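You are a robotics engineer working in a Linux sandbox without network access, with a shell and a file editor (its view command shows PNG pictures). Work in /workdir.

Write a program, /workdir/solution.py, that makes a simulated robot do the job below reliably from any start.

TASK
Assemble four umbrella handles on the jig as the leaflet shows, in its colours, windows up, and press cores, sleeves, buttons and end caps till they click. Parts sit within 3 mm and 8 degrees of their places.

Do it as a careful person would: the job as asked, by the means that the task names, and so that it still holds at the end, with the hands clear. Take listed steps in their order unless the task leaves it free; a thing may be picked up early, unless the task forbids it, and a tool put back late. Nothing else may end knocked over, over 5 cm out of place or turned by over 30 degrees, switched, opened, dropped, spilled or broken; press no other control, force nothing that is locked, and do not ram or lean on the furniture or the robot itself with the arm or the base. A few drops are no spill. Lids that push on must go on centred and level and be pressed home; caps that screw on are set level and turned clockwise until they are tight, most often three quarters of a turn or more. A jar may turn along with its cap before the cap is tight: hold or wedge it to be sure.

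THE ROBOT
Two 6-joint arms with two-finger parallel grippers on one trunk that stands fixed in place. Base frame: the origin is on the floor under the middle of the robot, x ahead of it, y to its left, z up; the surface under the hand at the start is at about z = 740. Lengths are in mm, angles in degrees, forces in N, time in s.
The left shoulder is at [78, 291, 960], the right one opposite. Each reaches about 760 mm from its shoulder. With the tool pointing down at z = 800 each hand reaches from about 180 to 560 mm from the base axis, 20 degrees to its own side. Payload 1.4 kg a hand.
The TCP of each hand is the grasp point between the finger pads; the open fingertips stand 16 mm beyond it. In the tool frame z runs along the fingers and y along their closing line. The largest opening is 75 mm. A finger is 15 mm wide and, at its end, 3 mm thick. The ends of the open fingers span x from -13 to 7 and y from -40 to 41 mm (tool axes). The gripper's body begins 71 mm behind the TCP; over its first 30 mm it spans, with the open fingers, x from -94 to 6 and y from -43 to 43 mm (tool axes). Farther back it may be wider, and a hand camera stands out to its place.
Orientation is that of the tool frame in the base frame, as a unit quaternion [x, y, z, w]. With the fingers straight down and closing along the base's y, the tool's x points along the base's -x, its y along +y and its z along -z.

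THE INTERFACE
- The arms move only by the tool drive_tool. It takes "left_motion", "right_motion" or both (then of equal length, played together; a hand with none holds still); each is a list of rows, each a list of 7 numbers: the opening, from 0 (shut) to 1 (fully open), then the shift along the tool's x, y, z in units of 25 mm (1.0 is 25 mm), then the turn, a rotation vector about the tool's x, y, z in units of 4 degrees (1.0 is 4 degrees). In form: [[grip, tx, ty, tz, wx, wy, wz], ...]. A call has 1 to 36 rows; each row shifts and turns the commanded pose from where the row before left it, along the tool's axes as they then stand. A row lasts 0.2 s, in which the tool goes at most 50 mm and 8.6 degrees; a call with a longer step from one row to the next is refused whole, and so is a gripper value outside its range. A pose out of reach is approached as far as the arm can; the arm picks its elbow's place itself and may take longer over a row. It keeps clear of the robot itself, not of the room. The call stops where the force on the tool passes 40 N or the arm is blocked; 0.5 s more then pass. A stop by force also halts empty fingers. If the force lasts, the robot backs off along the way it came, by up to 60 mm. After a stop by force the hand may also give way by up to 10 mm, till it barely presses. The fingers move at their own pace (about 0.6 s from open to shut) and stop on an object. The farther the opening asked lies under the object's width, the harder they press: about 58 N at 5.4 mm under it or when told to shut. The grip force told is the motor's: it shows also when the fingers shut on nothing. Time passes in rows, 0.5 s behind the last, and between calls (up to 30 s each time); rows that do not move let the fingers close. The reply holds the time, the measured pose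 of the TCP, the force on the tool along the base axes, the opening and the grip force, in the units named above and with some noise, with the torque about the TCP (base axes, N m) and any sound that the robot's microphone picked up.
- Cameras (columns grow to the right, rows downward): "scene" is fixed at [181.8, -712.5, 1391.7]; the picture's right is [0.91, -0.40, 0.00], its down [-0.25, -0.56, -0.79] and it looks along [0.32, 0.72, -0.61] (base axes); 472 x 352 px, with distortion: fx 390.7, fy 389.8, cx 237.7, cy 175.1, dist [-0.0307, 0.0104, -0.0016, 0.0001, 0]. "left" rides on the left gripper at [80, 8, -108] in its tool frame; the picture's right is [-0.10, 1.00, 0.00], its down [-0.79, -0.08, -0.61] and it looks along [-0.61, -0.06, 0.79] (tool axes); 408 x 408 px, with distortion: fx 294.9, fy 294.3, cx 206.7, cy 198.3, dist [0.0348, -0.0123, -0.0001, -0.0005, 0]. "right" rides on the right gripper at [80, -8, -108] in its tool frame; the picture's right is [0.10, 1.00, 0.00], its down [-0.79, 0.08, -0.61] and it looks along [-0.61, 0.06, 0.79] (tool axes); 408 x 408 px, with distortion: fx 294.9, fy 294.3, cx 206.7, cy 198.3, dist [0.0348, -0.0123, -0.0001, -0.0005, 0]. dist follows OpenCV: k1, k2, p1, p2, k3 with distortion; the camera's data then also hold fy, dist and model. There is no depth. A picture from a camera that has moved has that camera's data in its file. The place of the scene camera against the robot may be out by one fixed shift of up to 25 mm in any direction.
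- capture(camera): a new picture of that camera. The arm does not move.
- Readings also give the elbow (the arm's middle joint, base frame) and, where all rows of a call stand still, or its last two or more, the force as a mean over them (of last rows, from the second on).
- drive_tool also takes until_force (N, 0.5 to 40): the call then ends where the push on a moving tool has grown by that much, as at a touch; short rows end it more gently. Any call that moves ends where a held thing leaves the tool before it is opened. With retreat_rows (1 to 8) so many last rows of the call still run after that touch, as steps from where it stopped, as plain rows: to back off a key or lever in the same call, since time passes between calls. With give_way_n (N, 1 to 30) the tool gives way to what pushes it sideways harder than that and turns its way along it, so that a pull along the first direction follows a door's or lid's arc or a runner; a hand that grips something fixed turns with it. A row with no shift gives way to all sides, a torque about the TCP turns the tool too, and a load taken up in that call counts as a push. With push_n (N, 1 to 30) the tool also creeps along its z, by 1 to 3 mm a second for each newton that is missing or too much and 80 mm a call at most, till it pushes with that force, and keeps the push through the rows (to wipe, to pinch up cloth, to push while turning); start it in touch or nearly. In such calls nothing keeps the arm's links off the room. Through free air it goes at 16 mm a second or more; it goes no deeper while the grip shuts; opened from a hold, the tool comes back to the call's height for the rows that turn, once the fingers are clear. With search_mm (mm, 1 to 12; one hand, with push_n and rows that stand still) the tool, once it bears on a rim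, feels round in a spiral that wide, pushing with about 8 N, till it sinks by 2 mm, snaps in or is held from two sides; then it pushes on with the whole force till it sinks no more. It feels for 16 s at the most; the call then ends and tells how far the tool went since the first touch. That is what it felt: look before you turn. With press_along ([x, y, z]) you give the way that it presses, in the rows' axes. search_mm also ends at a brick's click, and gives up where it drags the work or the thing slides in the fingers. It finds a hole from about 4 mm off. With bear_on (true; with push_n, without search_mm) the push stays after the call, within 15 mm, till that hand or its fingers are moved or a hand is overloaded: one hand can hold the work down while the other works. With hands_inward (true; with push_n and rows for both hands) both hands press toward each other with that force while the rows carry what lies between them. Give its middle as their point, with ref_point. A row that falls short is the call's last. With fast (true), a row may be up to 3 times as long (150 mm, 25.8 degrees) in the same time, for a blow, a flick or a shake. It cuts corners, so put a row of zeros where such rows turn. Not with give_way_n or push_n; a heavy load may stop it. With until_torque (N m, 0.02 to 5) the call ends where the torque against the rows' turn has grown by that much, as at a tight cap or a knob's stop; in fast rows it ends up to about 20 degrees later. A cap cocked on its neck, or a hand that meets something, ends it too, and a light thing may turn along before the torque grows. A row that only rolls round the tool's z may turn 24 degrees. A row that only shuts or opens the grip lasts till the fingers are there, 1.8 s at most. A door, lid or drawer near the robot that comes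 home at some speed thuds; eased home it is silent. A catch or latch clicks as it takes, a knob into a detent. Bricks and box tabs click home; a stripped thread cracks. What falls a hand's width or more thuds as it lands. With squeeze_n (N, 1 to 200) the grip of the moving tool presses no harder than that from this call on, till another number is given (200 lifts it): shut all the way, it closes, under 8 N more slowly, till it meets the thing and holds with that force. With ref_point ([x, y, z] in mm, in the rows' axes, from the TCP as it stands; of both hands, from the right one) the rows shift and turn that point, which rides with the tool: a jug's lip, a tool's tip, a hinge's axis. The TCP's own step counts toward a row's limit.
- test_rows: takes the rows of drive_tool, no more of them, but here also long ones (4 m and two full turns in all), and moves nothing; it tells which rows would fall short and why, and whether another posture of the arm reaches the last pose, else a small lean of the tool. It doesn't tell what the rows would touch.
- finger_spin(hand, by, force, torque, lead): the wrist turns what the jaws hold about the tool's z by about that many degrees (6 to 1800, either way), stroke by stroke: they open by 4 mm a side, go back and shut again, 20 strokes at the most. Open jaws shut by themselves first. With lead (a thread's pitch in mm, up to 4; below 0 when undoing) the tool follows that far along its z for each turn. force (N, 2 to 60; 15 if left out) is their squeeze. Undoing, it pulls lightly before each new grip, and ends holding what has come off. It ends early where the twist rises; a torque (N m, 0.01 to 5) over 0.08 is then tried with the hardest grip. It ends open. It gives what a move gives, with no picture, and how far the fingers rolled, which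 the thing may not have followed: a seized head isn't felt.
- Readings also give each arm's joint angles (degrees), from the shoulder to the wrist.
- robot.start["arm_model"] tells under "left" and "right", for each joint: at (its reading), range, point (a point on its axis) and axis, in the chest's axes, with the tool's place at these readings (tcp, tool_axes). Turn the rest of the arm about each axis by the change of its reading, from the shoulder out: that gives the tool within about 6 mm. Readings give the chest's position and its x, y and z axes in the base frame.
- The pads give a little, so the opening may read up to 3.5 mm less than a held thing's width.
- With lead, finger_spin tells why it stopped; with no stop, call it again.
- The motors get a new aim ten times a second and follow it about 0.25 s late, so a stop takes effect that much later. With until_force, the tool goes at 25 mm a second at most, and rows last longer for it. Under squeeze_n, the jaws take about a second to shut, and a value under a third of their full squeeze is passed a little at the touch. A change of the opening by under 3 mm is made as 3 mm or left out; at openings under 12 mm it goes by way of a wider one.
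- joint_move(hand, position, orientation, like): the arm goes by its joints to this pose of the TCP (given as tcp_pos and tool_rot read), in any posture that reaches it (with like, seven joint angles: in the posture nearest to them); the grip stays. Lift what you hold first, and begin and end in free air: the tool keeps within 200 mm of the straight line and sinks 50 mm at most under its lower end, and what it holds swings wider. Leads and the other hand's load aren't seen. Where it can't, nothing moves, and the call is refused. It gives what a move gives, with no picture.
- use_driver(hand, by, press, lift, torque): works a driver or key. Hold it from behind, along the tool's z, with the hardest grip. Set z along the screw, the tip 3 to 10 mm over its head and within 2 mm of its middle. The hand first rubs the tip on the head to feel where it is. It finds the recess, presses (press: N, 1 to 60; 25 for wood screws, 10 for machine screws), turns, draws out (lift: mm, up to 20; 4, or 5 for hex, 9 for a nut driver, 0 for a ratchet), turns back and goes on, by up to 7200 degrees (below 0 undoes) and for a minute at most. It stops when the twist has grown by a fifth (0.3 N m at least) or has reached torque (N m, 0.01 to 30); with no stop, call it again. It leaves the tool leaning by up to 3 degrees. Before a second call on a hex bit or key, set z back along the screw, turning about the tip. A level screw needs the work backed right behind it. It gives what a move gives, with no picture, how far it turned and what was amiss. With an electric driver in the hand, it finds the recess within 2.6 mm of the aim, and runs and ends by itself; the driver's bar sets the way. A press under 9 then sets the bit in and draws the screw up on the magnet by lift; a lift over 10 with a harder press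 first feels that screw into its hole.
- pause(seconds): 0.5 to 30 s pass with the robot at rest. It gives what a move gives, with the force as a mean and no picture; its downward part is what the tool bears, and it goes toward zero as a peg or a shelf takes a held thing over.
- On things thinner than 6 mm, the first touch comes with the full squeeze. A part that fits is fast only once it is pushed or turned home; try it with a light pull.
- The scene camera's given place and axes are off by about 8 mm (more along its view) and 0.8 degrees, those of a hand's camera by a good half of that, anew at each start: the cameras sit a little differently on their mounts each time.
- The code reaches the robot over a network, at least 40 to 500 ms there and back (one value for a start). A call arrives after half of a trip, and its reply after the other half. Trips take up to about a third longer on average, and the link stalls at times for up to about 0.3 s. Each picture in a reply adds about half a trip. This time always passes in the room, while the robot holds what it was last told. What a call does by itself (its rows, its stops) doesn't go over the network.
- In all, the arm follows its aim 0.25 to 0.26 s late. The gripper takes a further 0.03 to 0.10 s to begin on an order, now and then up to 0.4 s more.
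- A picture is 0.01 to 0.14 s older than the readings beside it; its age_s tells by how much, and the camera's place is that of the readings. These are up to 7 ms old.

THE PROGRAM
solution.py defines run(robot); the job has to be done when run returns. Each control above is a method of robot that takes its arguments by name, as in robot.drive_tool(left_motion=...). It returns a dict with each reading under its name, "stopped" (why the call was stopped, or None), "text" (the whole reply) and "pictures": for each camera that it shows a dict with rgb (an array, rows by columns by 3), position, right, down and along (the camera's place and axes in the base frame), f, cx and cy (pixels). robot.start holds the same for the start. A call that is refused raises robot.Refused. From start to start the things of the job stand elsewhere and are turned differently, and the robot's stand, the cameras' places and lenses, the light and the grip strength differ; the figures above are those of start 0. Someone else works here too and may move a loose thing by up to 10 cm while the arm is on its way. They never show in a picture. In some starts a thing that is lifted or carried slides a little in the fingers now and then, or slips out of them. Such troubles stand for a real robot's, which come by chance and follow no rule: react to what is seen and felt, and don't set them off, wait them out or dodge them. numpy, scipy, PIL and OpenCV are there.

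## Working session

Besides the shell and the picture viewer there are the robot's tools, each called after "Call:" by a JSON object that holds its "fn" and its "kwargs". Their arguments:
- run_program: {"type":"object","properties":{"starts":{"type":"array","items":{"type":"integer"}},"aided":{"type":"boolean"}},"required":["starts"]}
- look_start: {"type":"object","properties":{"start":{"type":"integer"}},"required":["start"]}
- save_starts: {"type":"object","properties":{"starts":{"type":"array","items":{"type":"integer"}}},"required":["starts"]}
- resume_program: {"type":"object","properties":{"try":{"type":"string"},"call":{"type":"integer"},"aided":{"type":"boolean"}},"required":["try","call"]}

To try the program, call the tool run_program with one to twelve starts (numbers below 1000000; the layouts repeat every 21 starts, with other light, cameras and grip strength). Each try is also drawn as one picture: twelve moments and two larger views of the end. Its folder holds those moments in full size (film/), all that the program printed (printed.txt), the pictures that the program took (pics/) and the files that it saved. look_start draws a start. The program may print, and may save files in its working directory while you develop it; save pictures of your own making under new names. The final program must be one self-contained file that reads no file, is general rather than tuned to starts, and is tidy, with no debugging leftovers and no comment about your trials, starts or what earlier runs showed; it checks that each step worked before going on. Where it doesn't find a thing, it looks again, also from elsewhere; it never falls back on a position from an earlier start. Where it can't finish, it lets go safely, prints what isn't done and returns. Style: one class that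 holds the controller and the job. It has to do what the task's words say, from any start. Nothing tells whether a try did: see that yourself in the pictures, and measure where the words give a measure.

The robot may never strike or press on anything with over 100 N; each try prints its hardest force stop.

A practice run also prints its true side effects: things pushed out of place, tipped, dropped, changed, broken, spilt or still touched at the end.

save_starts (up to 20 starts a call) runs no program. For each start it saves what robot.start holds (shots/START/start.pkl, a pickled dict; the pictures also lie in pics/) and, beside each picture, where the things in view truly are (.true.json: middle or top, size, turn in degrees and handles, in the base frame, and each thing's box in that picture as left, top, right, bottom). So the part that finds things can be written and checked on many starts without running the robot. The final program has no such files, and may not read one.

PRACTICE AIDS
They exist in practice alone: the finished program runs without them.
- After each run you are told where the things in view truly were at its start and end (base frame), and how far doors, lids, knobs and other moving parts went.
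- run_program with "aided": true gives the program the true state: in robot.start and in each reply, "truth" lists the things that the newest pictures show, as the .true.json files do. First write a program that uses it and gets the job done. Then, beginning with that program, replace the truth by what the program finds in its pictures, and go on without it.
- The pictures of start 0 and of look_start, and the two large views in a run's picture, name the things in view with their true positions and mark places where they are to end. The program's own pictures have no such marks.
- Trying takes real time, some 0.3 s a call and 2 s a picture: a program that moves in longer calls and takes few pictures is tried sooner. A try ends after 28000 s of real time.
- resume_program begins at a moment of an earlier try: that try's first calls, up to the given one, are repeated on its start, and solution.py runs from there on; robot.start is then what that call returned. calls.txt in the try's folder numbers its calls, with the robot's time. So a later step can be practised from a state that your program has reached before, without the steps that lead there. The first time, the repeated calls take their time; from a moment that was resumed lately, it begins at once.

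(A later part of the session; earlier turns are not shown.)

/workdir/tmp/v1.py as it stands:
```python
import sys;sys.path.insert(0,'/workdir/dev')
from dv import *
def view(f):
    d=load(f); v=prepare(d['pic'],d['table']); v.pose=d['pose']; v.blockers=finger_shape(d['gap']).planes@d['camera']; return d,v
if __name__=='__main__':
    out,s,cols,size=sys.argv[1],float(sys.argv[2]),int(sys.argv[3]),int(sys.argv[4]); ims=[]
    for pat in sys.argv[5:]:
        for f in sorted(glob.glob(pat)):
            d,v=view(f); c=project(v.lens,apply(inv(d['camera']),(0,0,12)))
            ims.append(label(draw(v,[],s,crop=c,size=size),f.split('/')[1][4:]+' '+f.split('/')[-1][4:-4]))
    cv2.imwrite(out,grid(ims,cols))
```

```bash
cd /workdir && cat src/g_plan.py && cat tmp/p3.py && cat solution.py
```

```text
    # ------------------------------------------------------------------------------ choosing grasps

    def seat(self, kind, slot, back=0.):
        return self.jig @ shift(y=PEGS[slot]) @ shift(*(kind.seat - back * kind.way))

    def way_up(self, hand, poses):
        """How the tool leaves poses, for each mm of height: straight up if the arm reaches so, else along the fingers."""
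        upright = self.angles(hand, shift(z=55) @ poses)[1] > -1
        return np.where(upright[..., None], (0., 0, 1), poses[..., :3, 2] / np.minimum(poses[..., 2:3, 2], -.4))

    def crowding(self, hand, poses, openings, scene):
        """The cost of how near to other things the hand comes at poses and on its way down to them."""
        points = hand_points(openings) @ np.swapaxes(poses[:, :3, :3], 1, 2) + poses[:, None, :3, 3]
        gaps = distance(points + np.multiply.outer((0, 11, 24), self.way_up(hand, poses)[:, None]), scene)
        worst = (gaps - np.minimum(.05 * (16 - SKIN[:, 2]), 5)).min((0, 2))
        return np.where(worst < -2, np.inf, .3 * np.maximum(0, 3.5 - worst) ** 2 + 6 * np.maximum(0, -worst))

    def awkwardness(self, hand, poses):
        """The cost of tool poses for an arm: near its limits, the trunk or the room's wall, or leaning sideways."""
        low = np.minimum(poses[..., 2, :] @ (100, 0, -116, 1), poses[..., 2, :] @ (-94, 0, -68, 1)) < TABLE + 5
        costs, possible = np.full(low.shape, np.inf), ~low & (poses[..., 2, 2] < -.4) & (np.abs(poses[..., 2, 1]) < .62)
        poses = poses[possible]
        backed = [self.angles(hand, pose)[1] for pose in (poses, shift(z=45) @ poses, poses @ shift(z=-50))]
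        room = np.minimum(backed[0], np.maximum(backed[1] + 4, backed[2] + 2))
        camera, body = poses @ (80, 0, -108, 1), poses @ (-38, 0, -53, 1)
        gaps = [norm(np.maximum(centre[:, [0, 2]] - TRUNK_EDGE, 0), axis=1) - radius for centre, radius in ((camera, 29), (body, 77))]
        wrist = (poses @ (-44, 0, -240, 1))[:, :2]
        forearm = wrist + 135 * unit(wrist - base_of(hand)[:2, 3])
        gaps += [self.wall + 8 - y for y in (forearm[:, 1], camera[:, 1] + 45, body[:, 1] + 75)]
        gap = np.min(gaps + [norm(camera[:, :2] - base_of(hand)[:2, 3], axis=1) - 95], axis=0)
        cost = (np.maximum(14 - room, 0) / 8) ** 2 + (np.maximum(30 - gap, 0) / 10) ** 2 + (poses[:, 2, 1] / .33) ** 2
        costs[possible] = np.where((room < 1) | (gap < 8), np.inf, cost)
        return costs

    def distrust(self, poses):
        """The cost of tool poses that are like those of grasps which came to nothing."""
        return sum(8 * np.exp(-(((poses - failure)[:, :3] / (.4, .4, .4, 15)) ** 2).sum((1, 2))) for failure in self.failures)

    def plan(self, thing, grasps, targets, extra=0.):
        """The cheapest of some grasps that takes a thing to one of the target poses, or None."""
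        scene, best, limit = self.surroundings(thing), None, 60.
        for hand, symmetry in product(HANDS, grasps.symmetries[:thing.sides]):
            start = thing.pose @ symmetry
            poses = start @ grasps.poses
            costs = grasps.costs + self.awkwardness(hand, poses) + self.distrust(poses)
            for batch in np.array_split(np.argsort(costs), len(costs) // 200 + 1):
                batch = batch[costs[batch] + np.min(extra) < limit]
                if not len(batch):
                    break
                crowding = np.array([self.crowding(hand, poses[batch], grasps.widths[batch] + play, scene) + (14 - play) / 5
                                     for play in (14, 8)])
                for cost, narrow, number in sorted(zip(costs[batch] + crowding.min(0), crowding.argmin(0), batch)):
                    if cost + np.min(extra) >= limit:
                        break
                    ends, width = targets @ grasps.poses[number], grasps.widths[number]
                    totals = cost + self.awkwardness(hand, ends) + extra
                    rows = np.argsort(totals)[:3]
                    if totals[rows[0]] < limit:
                        total = (totals[rows] + self.crowding(hand, shift(z=4) @ ends[rows], width + 8, scene)).min()
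                        if total < limit:
                            limit, best = total - .1, Record(cost=total, hand=hand, symmetry=symmetry, start=start, width=width,
                                                             grasp=grasps.poses[number], opening=width + 14 - 6 * narrow)
        return best

    def in_the_way(self, place, margin=0.):
        """Whether a place is where the handles will be, or behind them."""
        x, y, _ = apply(inv(self.jig), place)
        return -122 - margin < x < 140 and abs(y) < 160 + margin

    def shortlist(self, places, rest, grasps, goals, extra):
        """The best poses for a part that lies so at one of some places, with the cost of taking it on to a goal."""
        poses = np.array([shift(*place[:2], TABLE) @ turn('z', yaw) @ rest for place in places for yaw in range(-180, 180, 15)])
        onward = np.full(len(poses), 30.)
        for hand, symmetry in product(HANDS, grasps.symmetries[:4]):
            heights = (rest @ symmetry @ grasps.poses)[:, 2]
            usable = np.flatnonzero((heights[:, 2] < -.62) & (np.abs(heights[:, 1]) < .4) & (heights @ (0, 0, 16, 1) > 3))
            costs = grasps.costs[usable] + (self.awkwardness(hand, goals[:, None] @ grasps.poses[usable]) + extra[:, None]).min(0)
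            for cost, number in sorted(zip(costs, usable))[:6]:
                if cost < onward.min() + 3:
                    onward = np.minimum(onward, cost + self.awkwardness(hand, poses @ symmetry @ grasps.poses[number]))
        best = np.argsort(onward + self.chance.uniform(0, 2, len(poses)))[:150]
        return poses[best], onward[best]

    def stopovers(self, thing, slot):
        """Poses on the bare table for a thing, and the cost of going on from each: upright ones, then ones as it lies now.

        A thing that lies upside down is put on its side first.
        """
        kind, scene = thing.kind, self.surroundings(thing)
        room = 3 * cv2.distanceTransform(np.pad(self.bare, 1), cv2.DIST_L2, 3)[1:-1, 1:-1]
        need = 26 + .45 * np.sqrt(kind.area[1])
        ring = need * np.vstack([arc(0, radius, count=12)[:, [1, 2, 0]] for radius in (.3, .65, 1)])
        places = [place for place in CELLS[:150:9, ::9][room[:150:9, ::9] > .7 * need]
                  if not self.in_the_way(place, need - 15) and distance(place + ring, scene).min() > 4]
        if not places:
            raise RuntimeError('there is no room on the table')
        poses, onward = self.shortlist(places, kind.rests[0], kind.fitting, self.seat(kind, slot, kind.short)[None], np.zeros(1))
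        targets = np.vstack([poses @ inv(kind.rests[0]) @ tilt for tilt in kind.tilts])
        extra = np.concatenate([onward] + [onward + 3] * (len(kind.tilts) - 1))
        rest = grounded(kind.shape, frame(thing.pose[:3, :3]))
        upright = max((rest @ symmetry)[2, 2] for symmetry in kind.grasps.symmetries[:thing.sides])
        if upright > .95:
            return (targets, extra), (poses @ turn('x', 180 * (rest[2, 2] < 0)), onward)
        if upright < -.9:
            side, tipped = (grounded(kind.shape, turn('x', angle)) for angle in (90, 110))
            targets, extra = self.shortlist(places, side, kind.grasps, targets[::5], extra[::5])
            targets = targets @ inv(side) @ tipped
        poses, onward = self.shortlist(places, rest, kind.grasps, targets[::5], extra[::5])
        return (np.vstack([targets, poses]), np.r_[extra, onward + 5]), (poses, onward + 5)

    def plan_stopover(self, thing, slot):
        """The best way to put a thing down elsewhere: a plan or None, with its targets and their costs."""
        square, rough = self.stopovers(thing, slot)
        options = [(self.plan(thing, thing.kind.grasps, *square), *square)]
        if not thing.kind.round and not (options[0][0] and options[0][0].cost < rough[1].min() + 9):
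            grasps = grasp_set(rough_grasps(thing.kind.shape, thing.pose), [np.eye(4)])
            options.append((self.plan(thing, grasps, *rough), *rough))
        return min(options, key=lambda option: option[0].cost if option[0] else np.inf)
from v1 import *
for s,n in((0,1275),(3,None),(2,930)):
    NN=sorted(int(f[-8:-4]) for f in glob.glob(f"runs/022_start{s}/state_*"))
    import re
    if n is None: n=int(re.search(r'== button 0  call (\d+)',open(f'runs/022_start{s}/out.txt').read())[1])
    A=state('022',s,n); A.wall=A.top[...,1].max()+5; A.bare=np.pad(A.bare,((0,0),(0,CELLS.shape[1]-A.bare.shape[1])))
    for t in A.things: t.sides=None
    for slot in (0,3):
        th=A.loose('button',BUTTONS[slot])[0]; K=th.kind
        th.pose,th.sides=A.seat(K,slot,1)@turn('x',180),2
        for k in range(5):
            t0=time.time(); p=A.plan(th,K.fitting,A.seat(K,slot)[None])
            if p: print('  direct',p.hand,'%.1f'%p.cost); break
            p,T,ex=A.plan_stopover(th,slot)
            if not p: print('  NONE'); break
            poses=T@p.grasp; c=A.awkwardness(p.hand,poses)+ex; b=np.argmin(c); P=T[b]
            print(s,slot,p.hand,'cost %.1f'%p.cost,'w',p.width,'tool',untwist(p.start@p.grasp@DOWN)[3:].round(),'->',P[:3,3].round(),'tilt %.0f'%np.degrees(np.arccos(P[2,2])),untwist(poses[b]@DOWN)[3:].round(),'t %.0f'%(time.time()-t0))
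            tilt=np.degrees(np.arccos(np.clip(P[2,2],-1,1))); ax=unit(np.cross((0,0,1),P[:3,2])); R=cv2.Rodrigues(ax*np.radians(round(tilt/90)*90-tilt))[0]
            th.pose=shift(*P[:2,3],TABLE)@grounded(K.shape,frame(R@P[:3,:3]))
import sys;sys.path.insert(0,'/workdir/dev')
from ex import *
class Y(X):
    only=None
    def fit_part(s,kind,slot):
        if s.only is None:
            odd=[BUTTONS.index(k.split()[0]) for k,t in s.robot.seen.items() if k.endswith('button') and t.get('tilt',0)>20]
            s.only=odd[0] if odd else 1
        return slot!=s.only or X.fit_part(s,kind,slot)
def run(robot):
    Proxy.limit=900; go(robot,cls=Y)
```

```bash
cd /workdir && cat src/h_handle.py src/i_job.py
```

```text
    # ------------------------------------------------------------------------------ taking and putting down

    def blockers(self, view, skip=None):
        """The planes of the held part and of the loose things near the camera, in its frame."""
        arm, planes = self.arms[view.hand], [np.zeros((0, 20, 4))]
        for thing in self.loose():
            pose = inv(arm.camera) @ arm.grip if thing is arm.held else inv(view.pose) @ thing.pose
            if thing is not skip and norm(pose[:3, 3]) < 260:
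                planes.append(thing.kind.shape.planes @ inv(pose))
        return np.vstack(planes)

    def locate(self, thing, view):
        """Corrects a thing's pose by a view; gives the fit's quality."""
        guess, doubt = inv(view.pose) @ thing.pose, thing.doubt + spread(.7, .3)
        reach = min(30, 2.5 * np.sqrt(np.trace(doubt[:3, :3])) * view.lens['f'] / guess[2, 3])
        result = fit(sharpen(view, *thing.kind.contrast), thing.kind.shape, guess, doubt, self.blockers(view, thing), reach)
        thing.pose, thing.doubt = view.pose @ result.pose, inv(inv(doubt) + result.information / 4)
        return result.quality

    def feel_floor(self, thing, view):
        """Lowers the open fingers till they stand beside a flat part, which tells its height better than a picture."""
        self.move(view.hand, [shift(z=-13) @ self.tool(view.hand)], FEELING)
        rise = self.lowest(view.hand, self.tool(view.hand)) + thing.kind.rests[0][2, 3] - thing.pose[2, 3]
        sight = (thing.pose - view.pose)[:3, 3]
        if -5.5 < rise < 4:
            thing.pose = shift(*sight * rise / sight[2]) @ thing.pose
        return rise

    def note_grip(self, hand, thing, grasp):
        """Works out how a part sits in the fingers that have just shut on it and squared it."""
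        arm = self.arms[hand]
        grip = inv(self.tool(hand)) @ thing.pose
        if thing.kind.round:
            axis = grip[:3, 0]
            correction = np.cross(axis, unit(axis * (1, 0, 1)))
            turns = np.diag([.7, 1., .7]) ** 2 + 9 * np.outer(axis, axis)
        else:
            correction = np.cross(grip[:3, :3] @ grasp[:3, 1], (0, 1, 0))
            turns = np.diag([.8, 1.5, .8]) ** 2
        grip[:3, :3] = cv2.Rodrigues(correction)[0] @ grip[:3, :3]
        grip[1, 3] = inv(grasp)[1, 3]
        doubt, back = spread([1.2, .35, 1.2], 0), adjoint(frame(grip[:3, :3].T))
        doubt[3:, 3:] = turns
        arm.held, arm.grip, arm.grip_quality = thing, grip, .6
        arm.first_grip, arm.grip_doubt = grip, back @ doubt @ back.T

    def check_grip(self, view):
        """Corrects where the held part sits in the fingers, also after a slide."""
        arm = self.arms[view.hand]
        if arm.gap < 4:
            raise RuntimeError('the %s has slipped out of the fingers' % arm.held.kind.name)
        kind, guess = arm.held.kind, inv(arm.camera) @ arm.first_grip
        sharp = sharpen(view, *kind.contrast)
        result = fit(sharp, kind.shape, guess, arm.grip_doubt, widths=(2.5, 2, 1.4, 1, 1), start=inv(arm.camera) @ arm.grip)
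        if result.quality < .8 * arm.grip_quality:
            back = adjoint(frame(arm.grip[:3, :3].T))
            slid = fit(sharp, kind.shape, guess, back @ spread([3, .5, 3], [1.5, 7, 1.5]) @ back.T + 4 * arm.grip_doubt,
                       reach=16, widths=(4, 3, 2, 1.4, 1, 1))
            shares = [coloured(view, option.pose, kind.patch, arm.held.colour) for option in (result, slid)]
            if slid.quality > result.quality + .12 and shares[1] > shares[0] - .02:
                result, arm.first_grip = slid, arm.camera @ slid.pose
                arm.grip_doubt = arm.grip_doubt + spread(.5, .5)
        arm.grip, arm.grip_quality = arm.camera @ result.pose, (arm.grip_quality + result.quality) / 2
        return result.quality

    def pick(self, thing, plan, exact):
        """Takes a part; for an exact grasp the fingers have to find it as wide as it should be."""
        hand, arm, back = plan.hand, self.arms[plan.hand], adjoint(inv(plan.symmetry))
        thing.pose, thing.doubt = plan.start, back @ thing.doubt @ back.T
        self.failures.append(plan.start @ plan.grasp)
        self.make_room(hand)
        arm.opening = min(75, plan.width + 30)
        up = self.way_up(hand, plan.start @ plan.grasp)
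        self.travel(hand, shift(*55 * up) @ thing.pose @ plan.grasp)
        for height, opening, pace in ((26, arm.opening, .4), (2, plan.opening, .2)):
            if self.locate(thing, self.look(hand)) < .25:
                raise RuntimeError('the %s is not where it was seen' % thing.kind.name)
            arm.opening = opening
            self.move(hand, [shift(*height * up) @ thing.pose @ plan.grasp], pace)
        view = self.look(hand)
        self.locate(thing, view)
        if exact and thing.kind.name == 'button':
            self.feel_floor(thing, view)
        if self.settle(hand, thing.pose @ plan.grasp, (1.2, 1, .8, 2.5, 2.5, 2.5)) > 5:
            raise RuntimeError('the fingers do not get round the ' + thing.kind.name)
        gap = self.set_fingers(hand, 0)
        if gap < 4 or exact and not -3.5 < gap - plan.width < 1.2:
            self.set_fingers(hand, plan.opening)
            raise RuntimeError('the fingers missed the ' + thing.kind.name)
        self.note_grip(hand, thing, plan.grasp)
        self.move(hand, [shift(*35 * up) @ self.tool(hand)], .3)
        self.check_grip(self.look(hand))
        self.failures.pop()

    def let_go(self, hand):
        """Opens the fingers a little and lifts them off the part."""
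        arm = self.arms[hand]
        thing, arm.held = arm.held, None
        thing.pose = self.tool(hand) @ arm.grip
        self.drive({hand: [(self.neutral(hand), 1.)]})
        self.set_fingers(hand, arm.gap + 9)
        arm.opening += 8 * thing.kind.round
        self.move(hand, [shift(*30 * self.way_up(hand, self.tool(hand))) @ self.tool(hand)], .3)

    def put_down(self, hand, targets, extra):
        """Puts the held part down at the best of some poses, or else where it came from."""
        arm = self.arms[hand]
        scene, poses = self.surroundings(arm.held), np.vstack([targets, [arm.held.pose]]) @ inv(arm.grip)
        costs = np.r_[self.awkwardness(hand, poses[:-1]) + extra, 50]
        best = np.argsort(costs)[:15]
        goal = poses[best[np.argmin(costs[best] + np.minimum(self.crowding(hand, shift(z=1) @ poses[best], arm.gap + 9, scene), 15))]]
        self.travel(hand, shift(z=20) @ goal)
        self.move(hand, [shift(z=6) @ goal], .2)
        self.settle(hand, shift(z=5) @ goal, (3, 3, 3, 3, 3, 4), tries=2)
        self.move(hand, [shift(z=-4) @ goal], FEELING)
        self.let_go(hand)

    # ------------------------------------------------------------------------------ fitting

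    def sight(self, hand):
        """Measures the held part and the jig in one picture."""
        view = self.look(hand)
        self.check_grip(view)
        self.sight_jig(view, self.blockers(view))

    def offset(self, hand, slot):
        """How far the held part's nose is before its place at the seat, and how far to each side."""
        arm = self.arms[hand]
        kind = arm.held.kind
        nose = apply(inv(self.seat(kind, slot)) @ self.tool(hand) @ arm.grip, kind.way * kind.nose) - kind.way * kind.nose
        return -nose @ kind.way, nose[kind.way == 0]

    def aim(self, hand, slot, back, aside=(0, 0)):
        """The tool's pose that has the held part so far before its seat."""
        arm, place = self.arms[hand], np.zeros(3)
        place[arm.held.kind.way == 0] = aside
        return self.seat(arm.held.kind, slot, back) @ shift(*place) @ inv(arm.grip)

    def axes(self, kind):
        """The way a kind of part goes in, and the two directions across it."""
        return np.array([kind.way, *np.eye(3)[kind.way == 0]]) @ self.jig[:3, :3].T

    def slide(self, hand, slot, goal):
        """Moves the tool slowly toward a pose; gives how far before its seat the held part then is."""
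        self.move(hand, [goal], FEELING)
        return self.offset(hand, slot)[0]

    def tap(self, hand, slot):
        """Moves the held part straight on till a little beyond where it meets its mate."""
        kind = self.arms[hand].held.kind
        length = self.offset(hand, slot)[0] - kind.entry + 5
        return self.slide(hand, slot, shift(*self.axes(kind)[0] * length) @ self.tool(hand))

    def note_touch(self, hand, excess):
        """The held part touched so much sooner than expected, so it sits that much farther along the camera's line of sight."""
        arm = self.arms[hand]
        sight, way = (arm.grip - arm.camera)[:3, 3], self.axes(arm.held.kind)[0] @ self.tool(hand)[:3, :3]
        arm.first_grip = arm.grip = shift(*sight * np.clip(excess, -3, 3) / (sight @ way)) @ arm.grip
        arm.grip_doubt = spread(.15, .7)

    def enter(self, hand, slot, belief):
        """Feels the held part into its mate, each time where that is likeliest after the misses so far."""
        arm = self.arms[hand]
        kind = arm.held.kind

        def passes(aside):
            return 1 / (1 + (norm((ASIDES - aside[..., None, :]) / kind.play, axis=-1) / .9) ** 6)

        nose, inside, drift = shift(*kind.way * kind.nose), kind.entry - (1.4 if kind.name == 'button' else 3.2), np.zeros(2)
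        for attempt in range(12):
            aside = ASIDES[np.argmax(passes(ASIDES) @ belief)]
            self.move(hand, [self.aim(hand, slot, kind.entry + 3, aside - drift)], .15)
            for _ in range(1 + (attempt == 0)):
                if attempt % 3 == 0:
                    self.sight(hand)
                goal = self.aim(hand, slot, kind.entry + 2, aside - drift)
                self.settle(hand, goal @ arm.grip @ nose, kind.tolerance, arm.grip @ nose, 4)
            places = [self.offset(hand, slot)[1]]
            left = self.tap(hand, slot)
            places.append(self.offset(hand, slot)[1])
            if left > inside or kind.name == 'button':
                self.nudge(hand, self.axes(kind), 2.2, 1.3)
            if self.offset(hand, slot)[0] < inside:
                return aside
            drift = np.clip(drift + .35 * (places[1] - aside), -3, 3)
            belief *= np.prod(1 - .5 * passes(np.array([places[1], self.offset(hand, slot)[1]])), axis=0)
            if kind.name == 'catch' and attempt == 0:
                self.note_touch(hand, .7 * (left - kind.entry))
        raise RuntimeError('the %s does not go in' % kind.name)

    def advance(self, hand, slot, aside):
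        """Slides the held part on as far as it goes, a sleeve riding high over the catch; tells whether it is at its seat."""
        kind, left, stalls = self.arms[hand].held.kind, self.offset(hand, slot)[0], 0
        while left > kind.short + 2.5 and stalls < 5:
            place = aside + np.array([.8 * (0, 0, 1, -1, 0)[stalls], kind.lift * (1 + .6 * stalls) * (left > 11)])
            before, left = left, self.slide(hand, slot, self.aim(hand, slot, max(left - 8, kind.short - 2), place))
            if left > max(before - 2, kind.short + 2.5):
                self.nudge(hand, self.axes(kind), 2.5 + .5 * stalls, 1.5 + 1.5 * stalls)
                left = self.offset(hand, slot)[0]
            if left > max(before - 1.5, kind.short + 2.5):
                stalls += 1
                if kind.lift and left > 6:
                    left = min(left, self.slide(hand, slot, self.aim(hand, slot, left + 3, place + (0, 1))))
        return left < kind.short + 5

    def mount(self, hand, slot):
        """Puts the held part in its place and sees that it is home."""
        thing = self.arms[hand].held
        kind, clicks = thing.kind, self.clicks
        self.travel(hand, shift(z=12) @ self.aim(hand, slot, kind.clear))
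        self.sight(hand)
        if kind.round:
            self.move(hand, [self.aim(hand, slot, kind.clear)], .3)
        self.move(hand, [self.aim(hand, slot, kind.entry + 9, (-12 * (kind.name == 'button'), 0))], .25)
        self.sight(hand)
        belief = (1 + ((ASIDES - kind.aside) ** 2).sum(1) / 2) ** -2.5
        if kind.name == 'button':
            self.move(hand, [self.aim(hand, slot, kind.entry + 3, (-12, 0))], .2)
            self.note_touch(hand, self.tap(hand, slot) - kind.entry)
            self.slide(hand, slot, shift(z=4) @ self.tool(hand))
            self.enter(hand, slot, belief)
            self.let_go(hand)
            if not self.persist(partial(self.press_button, hand, thing, slot, clicks), 2):
                self.turn_over(thing, slot)
            return
        for _ in range(3):
            if self.advance(hand, slot, self.enter(hand, slot, belief)):
                if kind.name == 'catch':
                    self.let_go(hand)
                    self.check_catch(hand, thing, slot)
                    return
                if self.clicks > clicks or self.press(hand, self.axes(kind)):
                    self.note_fitted(thing, slot)
                    self.let_go(hand)
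                    return
        raise RuntimeError('the %s does not go home' % kind.name)

    def poke(self, hand, place):
        """Shuts the fingers and sets their tips on a place from above."""
        self.set_fingers(hand, 0)
        pose = pinch(frame(self.tool(hand)[:3, :3]), place)
        self.move(hand, [shift(z=5) @ pose], .25)
        self.settle(hand, shift(z=4) @ pose, (1.5, 1, 2, 4, 4, 6), tries=3)
        self.move(hand, [shift(z=-9) @ self.tool(hand)], FEELING)

    def press_button(self, hand, thing, slot, clicks):
        """Presses a button that lies in its window with the fingertips; tells whether it has clicked."""
        if self.clicks == clicks:
            view = self.look(hand)
            self.sight_jig(view, self.blockers(view))
            self.poke(hand, apply(self.seat(thing.kind, slot), (0, 0, 5.5)))
            self.nudge(hand, self.axes(thing.kind), 4, 2)
            self.press(hand, self.axes(thing.kind))
            self.move(hand, [shift(*30 * self.way_up(hand, self.tool(hand))) @ self.tool(hand)], .3)
            self.set_fingers(hand, 40)
        if self.clicks > clicks:
            self.note_fitted(thing, slot)
        return self.clicks > clicks

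    def turn_over(self, thing, slot):
        """Takes out a button that won't click.  Its faces look alike, so only this shows that it lies upside down."""
        thing.pose, thing.doubt, thing.sides = self.seat(thing.kind, slot, 1) @ turn('x', 180), spread(1.5, 3), 2
        self.persist(partial(self.shift_aside, thing, slot), 3)

    def note_fitted(self, thing, slot):
        thing.slot, model = slot, plain(thing.kind.shape.solids) if thing.kind.name == 'catch' else thing.kind.shape
        self.work = combine([(np.eye(4), self.work), (shift(y=PEGS[slot]) @ shift(*thing.kind.seat), model)])

    def check_catch(self, hand, thing, slot):
        """Looks whether a catch has dropped to its seat, and taps it down if it stands too high."""
        for _ in range(3):
            view, seat = self.look(hand), self.seat(thing.kind, slot)
            self.sight_jig(view, thing.kind.shape.planes @ inv(inv(view.pose) @ seat))
            sharp, core = sharpen(view, *thing.kind.contrast), self.work.planes @ inv(inv(view.pose) @ self.jig)
            result = max((fit(sharp, thing.kind.shape, inv(view.pose) @ self.seat(thing.kind, slot, height), spread([.5, .7, 1.5], 2), core)
                          for height in (0, 3, 6, 9, 12)), key=lambda result: result.quality)
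            height = apply(inv(self.seat(thing.kind, slot)), (view.pose @ result.pose)[:3, 3])[2]
            if coloured(view, result.pose, thing.kind.patch[-1:], 'beige') < .25:
                raise RuntimeError('the catch is not in its slot')
            if height < 2.5:
                self.note_fitted(thing, slot)
                return
            self.poke(hand, apply(seat, (0, 0, height + 12)))
            for above, pace in ((10, FEELING), (42, .3)):
                self.move(hand, [pinch(frame(self.tool(hand)[:3, :3]), apply(seat, (0, 0, above)))], pace)
            self.set_fingers(hand, 40)
        raise RuntimeError('the catch does not go down')

    # ------------------------------------------------------------------------------ the job

    def shift_aside(self, thing, slot, direct=None):
        """Puts a thing upright on the bare table, unless taking it straight to the jig is easier; tells whether it did."""
        plan, targets, extra = self.plan_stopover(thing, slot)
        if direct and (plan is None or direct.cost < plan.cost + 4):
            return False
        if plan is None:
            raise RuntimeError('no hand can take the ' + thing.kind.name)
        self.pick(thing, plan, False)
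        self.put_down(plan.hand, targets, extra)
        return True

    def recover(self):
        """Puts down what a hand holds, and lifts both hands clear."""
        for hand, arm in self.arms.items():
            if arm.held and (arm.held.slot is not None or self.set_fingers(hand, 0) < 4):
                arm.held.pose, arm.held = frame(None, np.r_[self.tool(hand)[:2, 3], TABLE + 10]), None
            if arm.held:
                slot = min(range(4), key=lambda slot: norm(self.offset(hand, slot)[1]))
                left, aside = self.offset(hand, slot)
                if left < arm.held.kind.clear and norm(aside) < 15:
                    self.move(hand, [self.aim(hand, slot, arm.held.kind.clear, aside)], .2)
                self.put_down(hand, *self.stopovers(arm.held, slot)[0])
            self.move(hand, [self.above(hand, self.tool(hand))], .4)

    def persist(self, step, tries):
        """Repeats a step till it reports that it is done, recovering after each trouble; tells whether it got done."""
        for _ in range(tries):
            try:
                if step():
                    return True
            except (RuntimeError, self.robot.Refused) as trouble:
                print('Trying again:', trouble)
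                for _ in range(3):
                    with suppress(RuntimeError, self.robot.Refused):
                        self.recover()
                        break
                else:
                    raise
        return False

    def complete(self):
        """Whether every part is on the jig or known to lie somewhere."""
        return not any(self.wanted(kind, colour) for kind in self.kinds.values() for colour in kind.colours)

    def find_all(self):
        self.survey()
        for thing in self.loose():
            if thing.score < .6:
                self.inspect(thing)
        return self.complete()

    def clear_jig(self):
        """Moves away the catches and buttons that the handles would cover or screen."""
        for thing in self.loose('catch') + self.loose('button'):
            if self.in_the_way(thing.pose[:3, 3]):
                if not self.inspect(thing):
                    self.find_all()
                    return False
                if self.in_the_way(thing.pose[:3, 3]):
                    nearest = np.argmin(np.abs(PEGS - apply(inv(self.jig), thing.pose[:3, 3])[1]))
                    self.shift_aside(thing, nearest if thing.kind.name == 'catch' else BUTTONS.index(thing.colour))
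        return not any(self.in_the_way(thing.pose[:3, 3]) for thing in self.loose('catch') + self.loose('button'))

    def fitted(self, kind, slot):
        return any(thing.kind is kind and thing.slot == slot for thing in self.things)

    def fit_part(self, kind, slot):
        """One go at getting a part onto the jig; tells whether it is there."""
        if self.fitted(kind, slot):
            return True
        if not self.loose(kind.name, kind.colours[slot]):
            self.survey()
        target = self.seat(kind, slot, kind.short)[None]

        def effort(thing):
            plan = self.plan(thing, kind.fitting, target)
            return plan.cost if plan else 50 + norm((thing.pose - target[0])[:3, 3])

        things = self.loose(kind.name, kind.colours[slot])
        thing = min(things, key=effort, default=None)
        if thing and self.inspect(thing):
            plan = self.plan(thing, kind.fitting, target)
            if plan and plan.cost < 4 or not self.shift_aside(thing, slot, plan):
                self.pick(thing, plan, True)
                self.mount(plan.hand, slot)
        return self.fitted(kind, slot)

    def assemble(self):
        """Does each step of the leaflet for all four handles before the next, and says what is left undone."""
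        slots = list(range(4))
        try:
            self.persist(self.find_all, 3)
            for kind in self.kinds.values():
                if kind.name in ('core', 'sleeve'):
                    self.persist(self.clear_jig, 8)
                for slot in slots[:]:
                    if not self.persist(partial(self.fit_part, kind, slot), 14):
                        slots.remove(slot)
            for hand in HANDS:
                self.persist(lambda: self.park(hand) or True, 2)
        except (RuntimeError, self.robot.Refused) as trouble:
            print('Stopped:', trouble)
        missing = ['%s of handle %d' % (kind.name, slot + 1) for kind in self.kinds.values() for slot in range(4) if not self.fitted(kind, slot)]
        print('Not done: ' + ', '.join(missing) if missing else 'All four handles are assembled.')


def run(robot):
    Assembler(robot).assemble()
```

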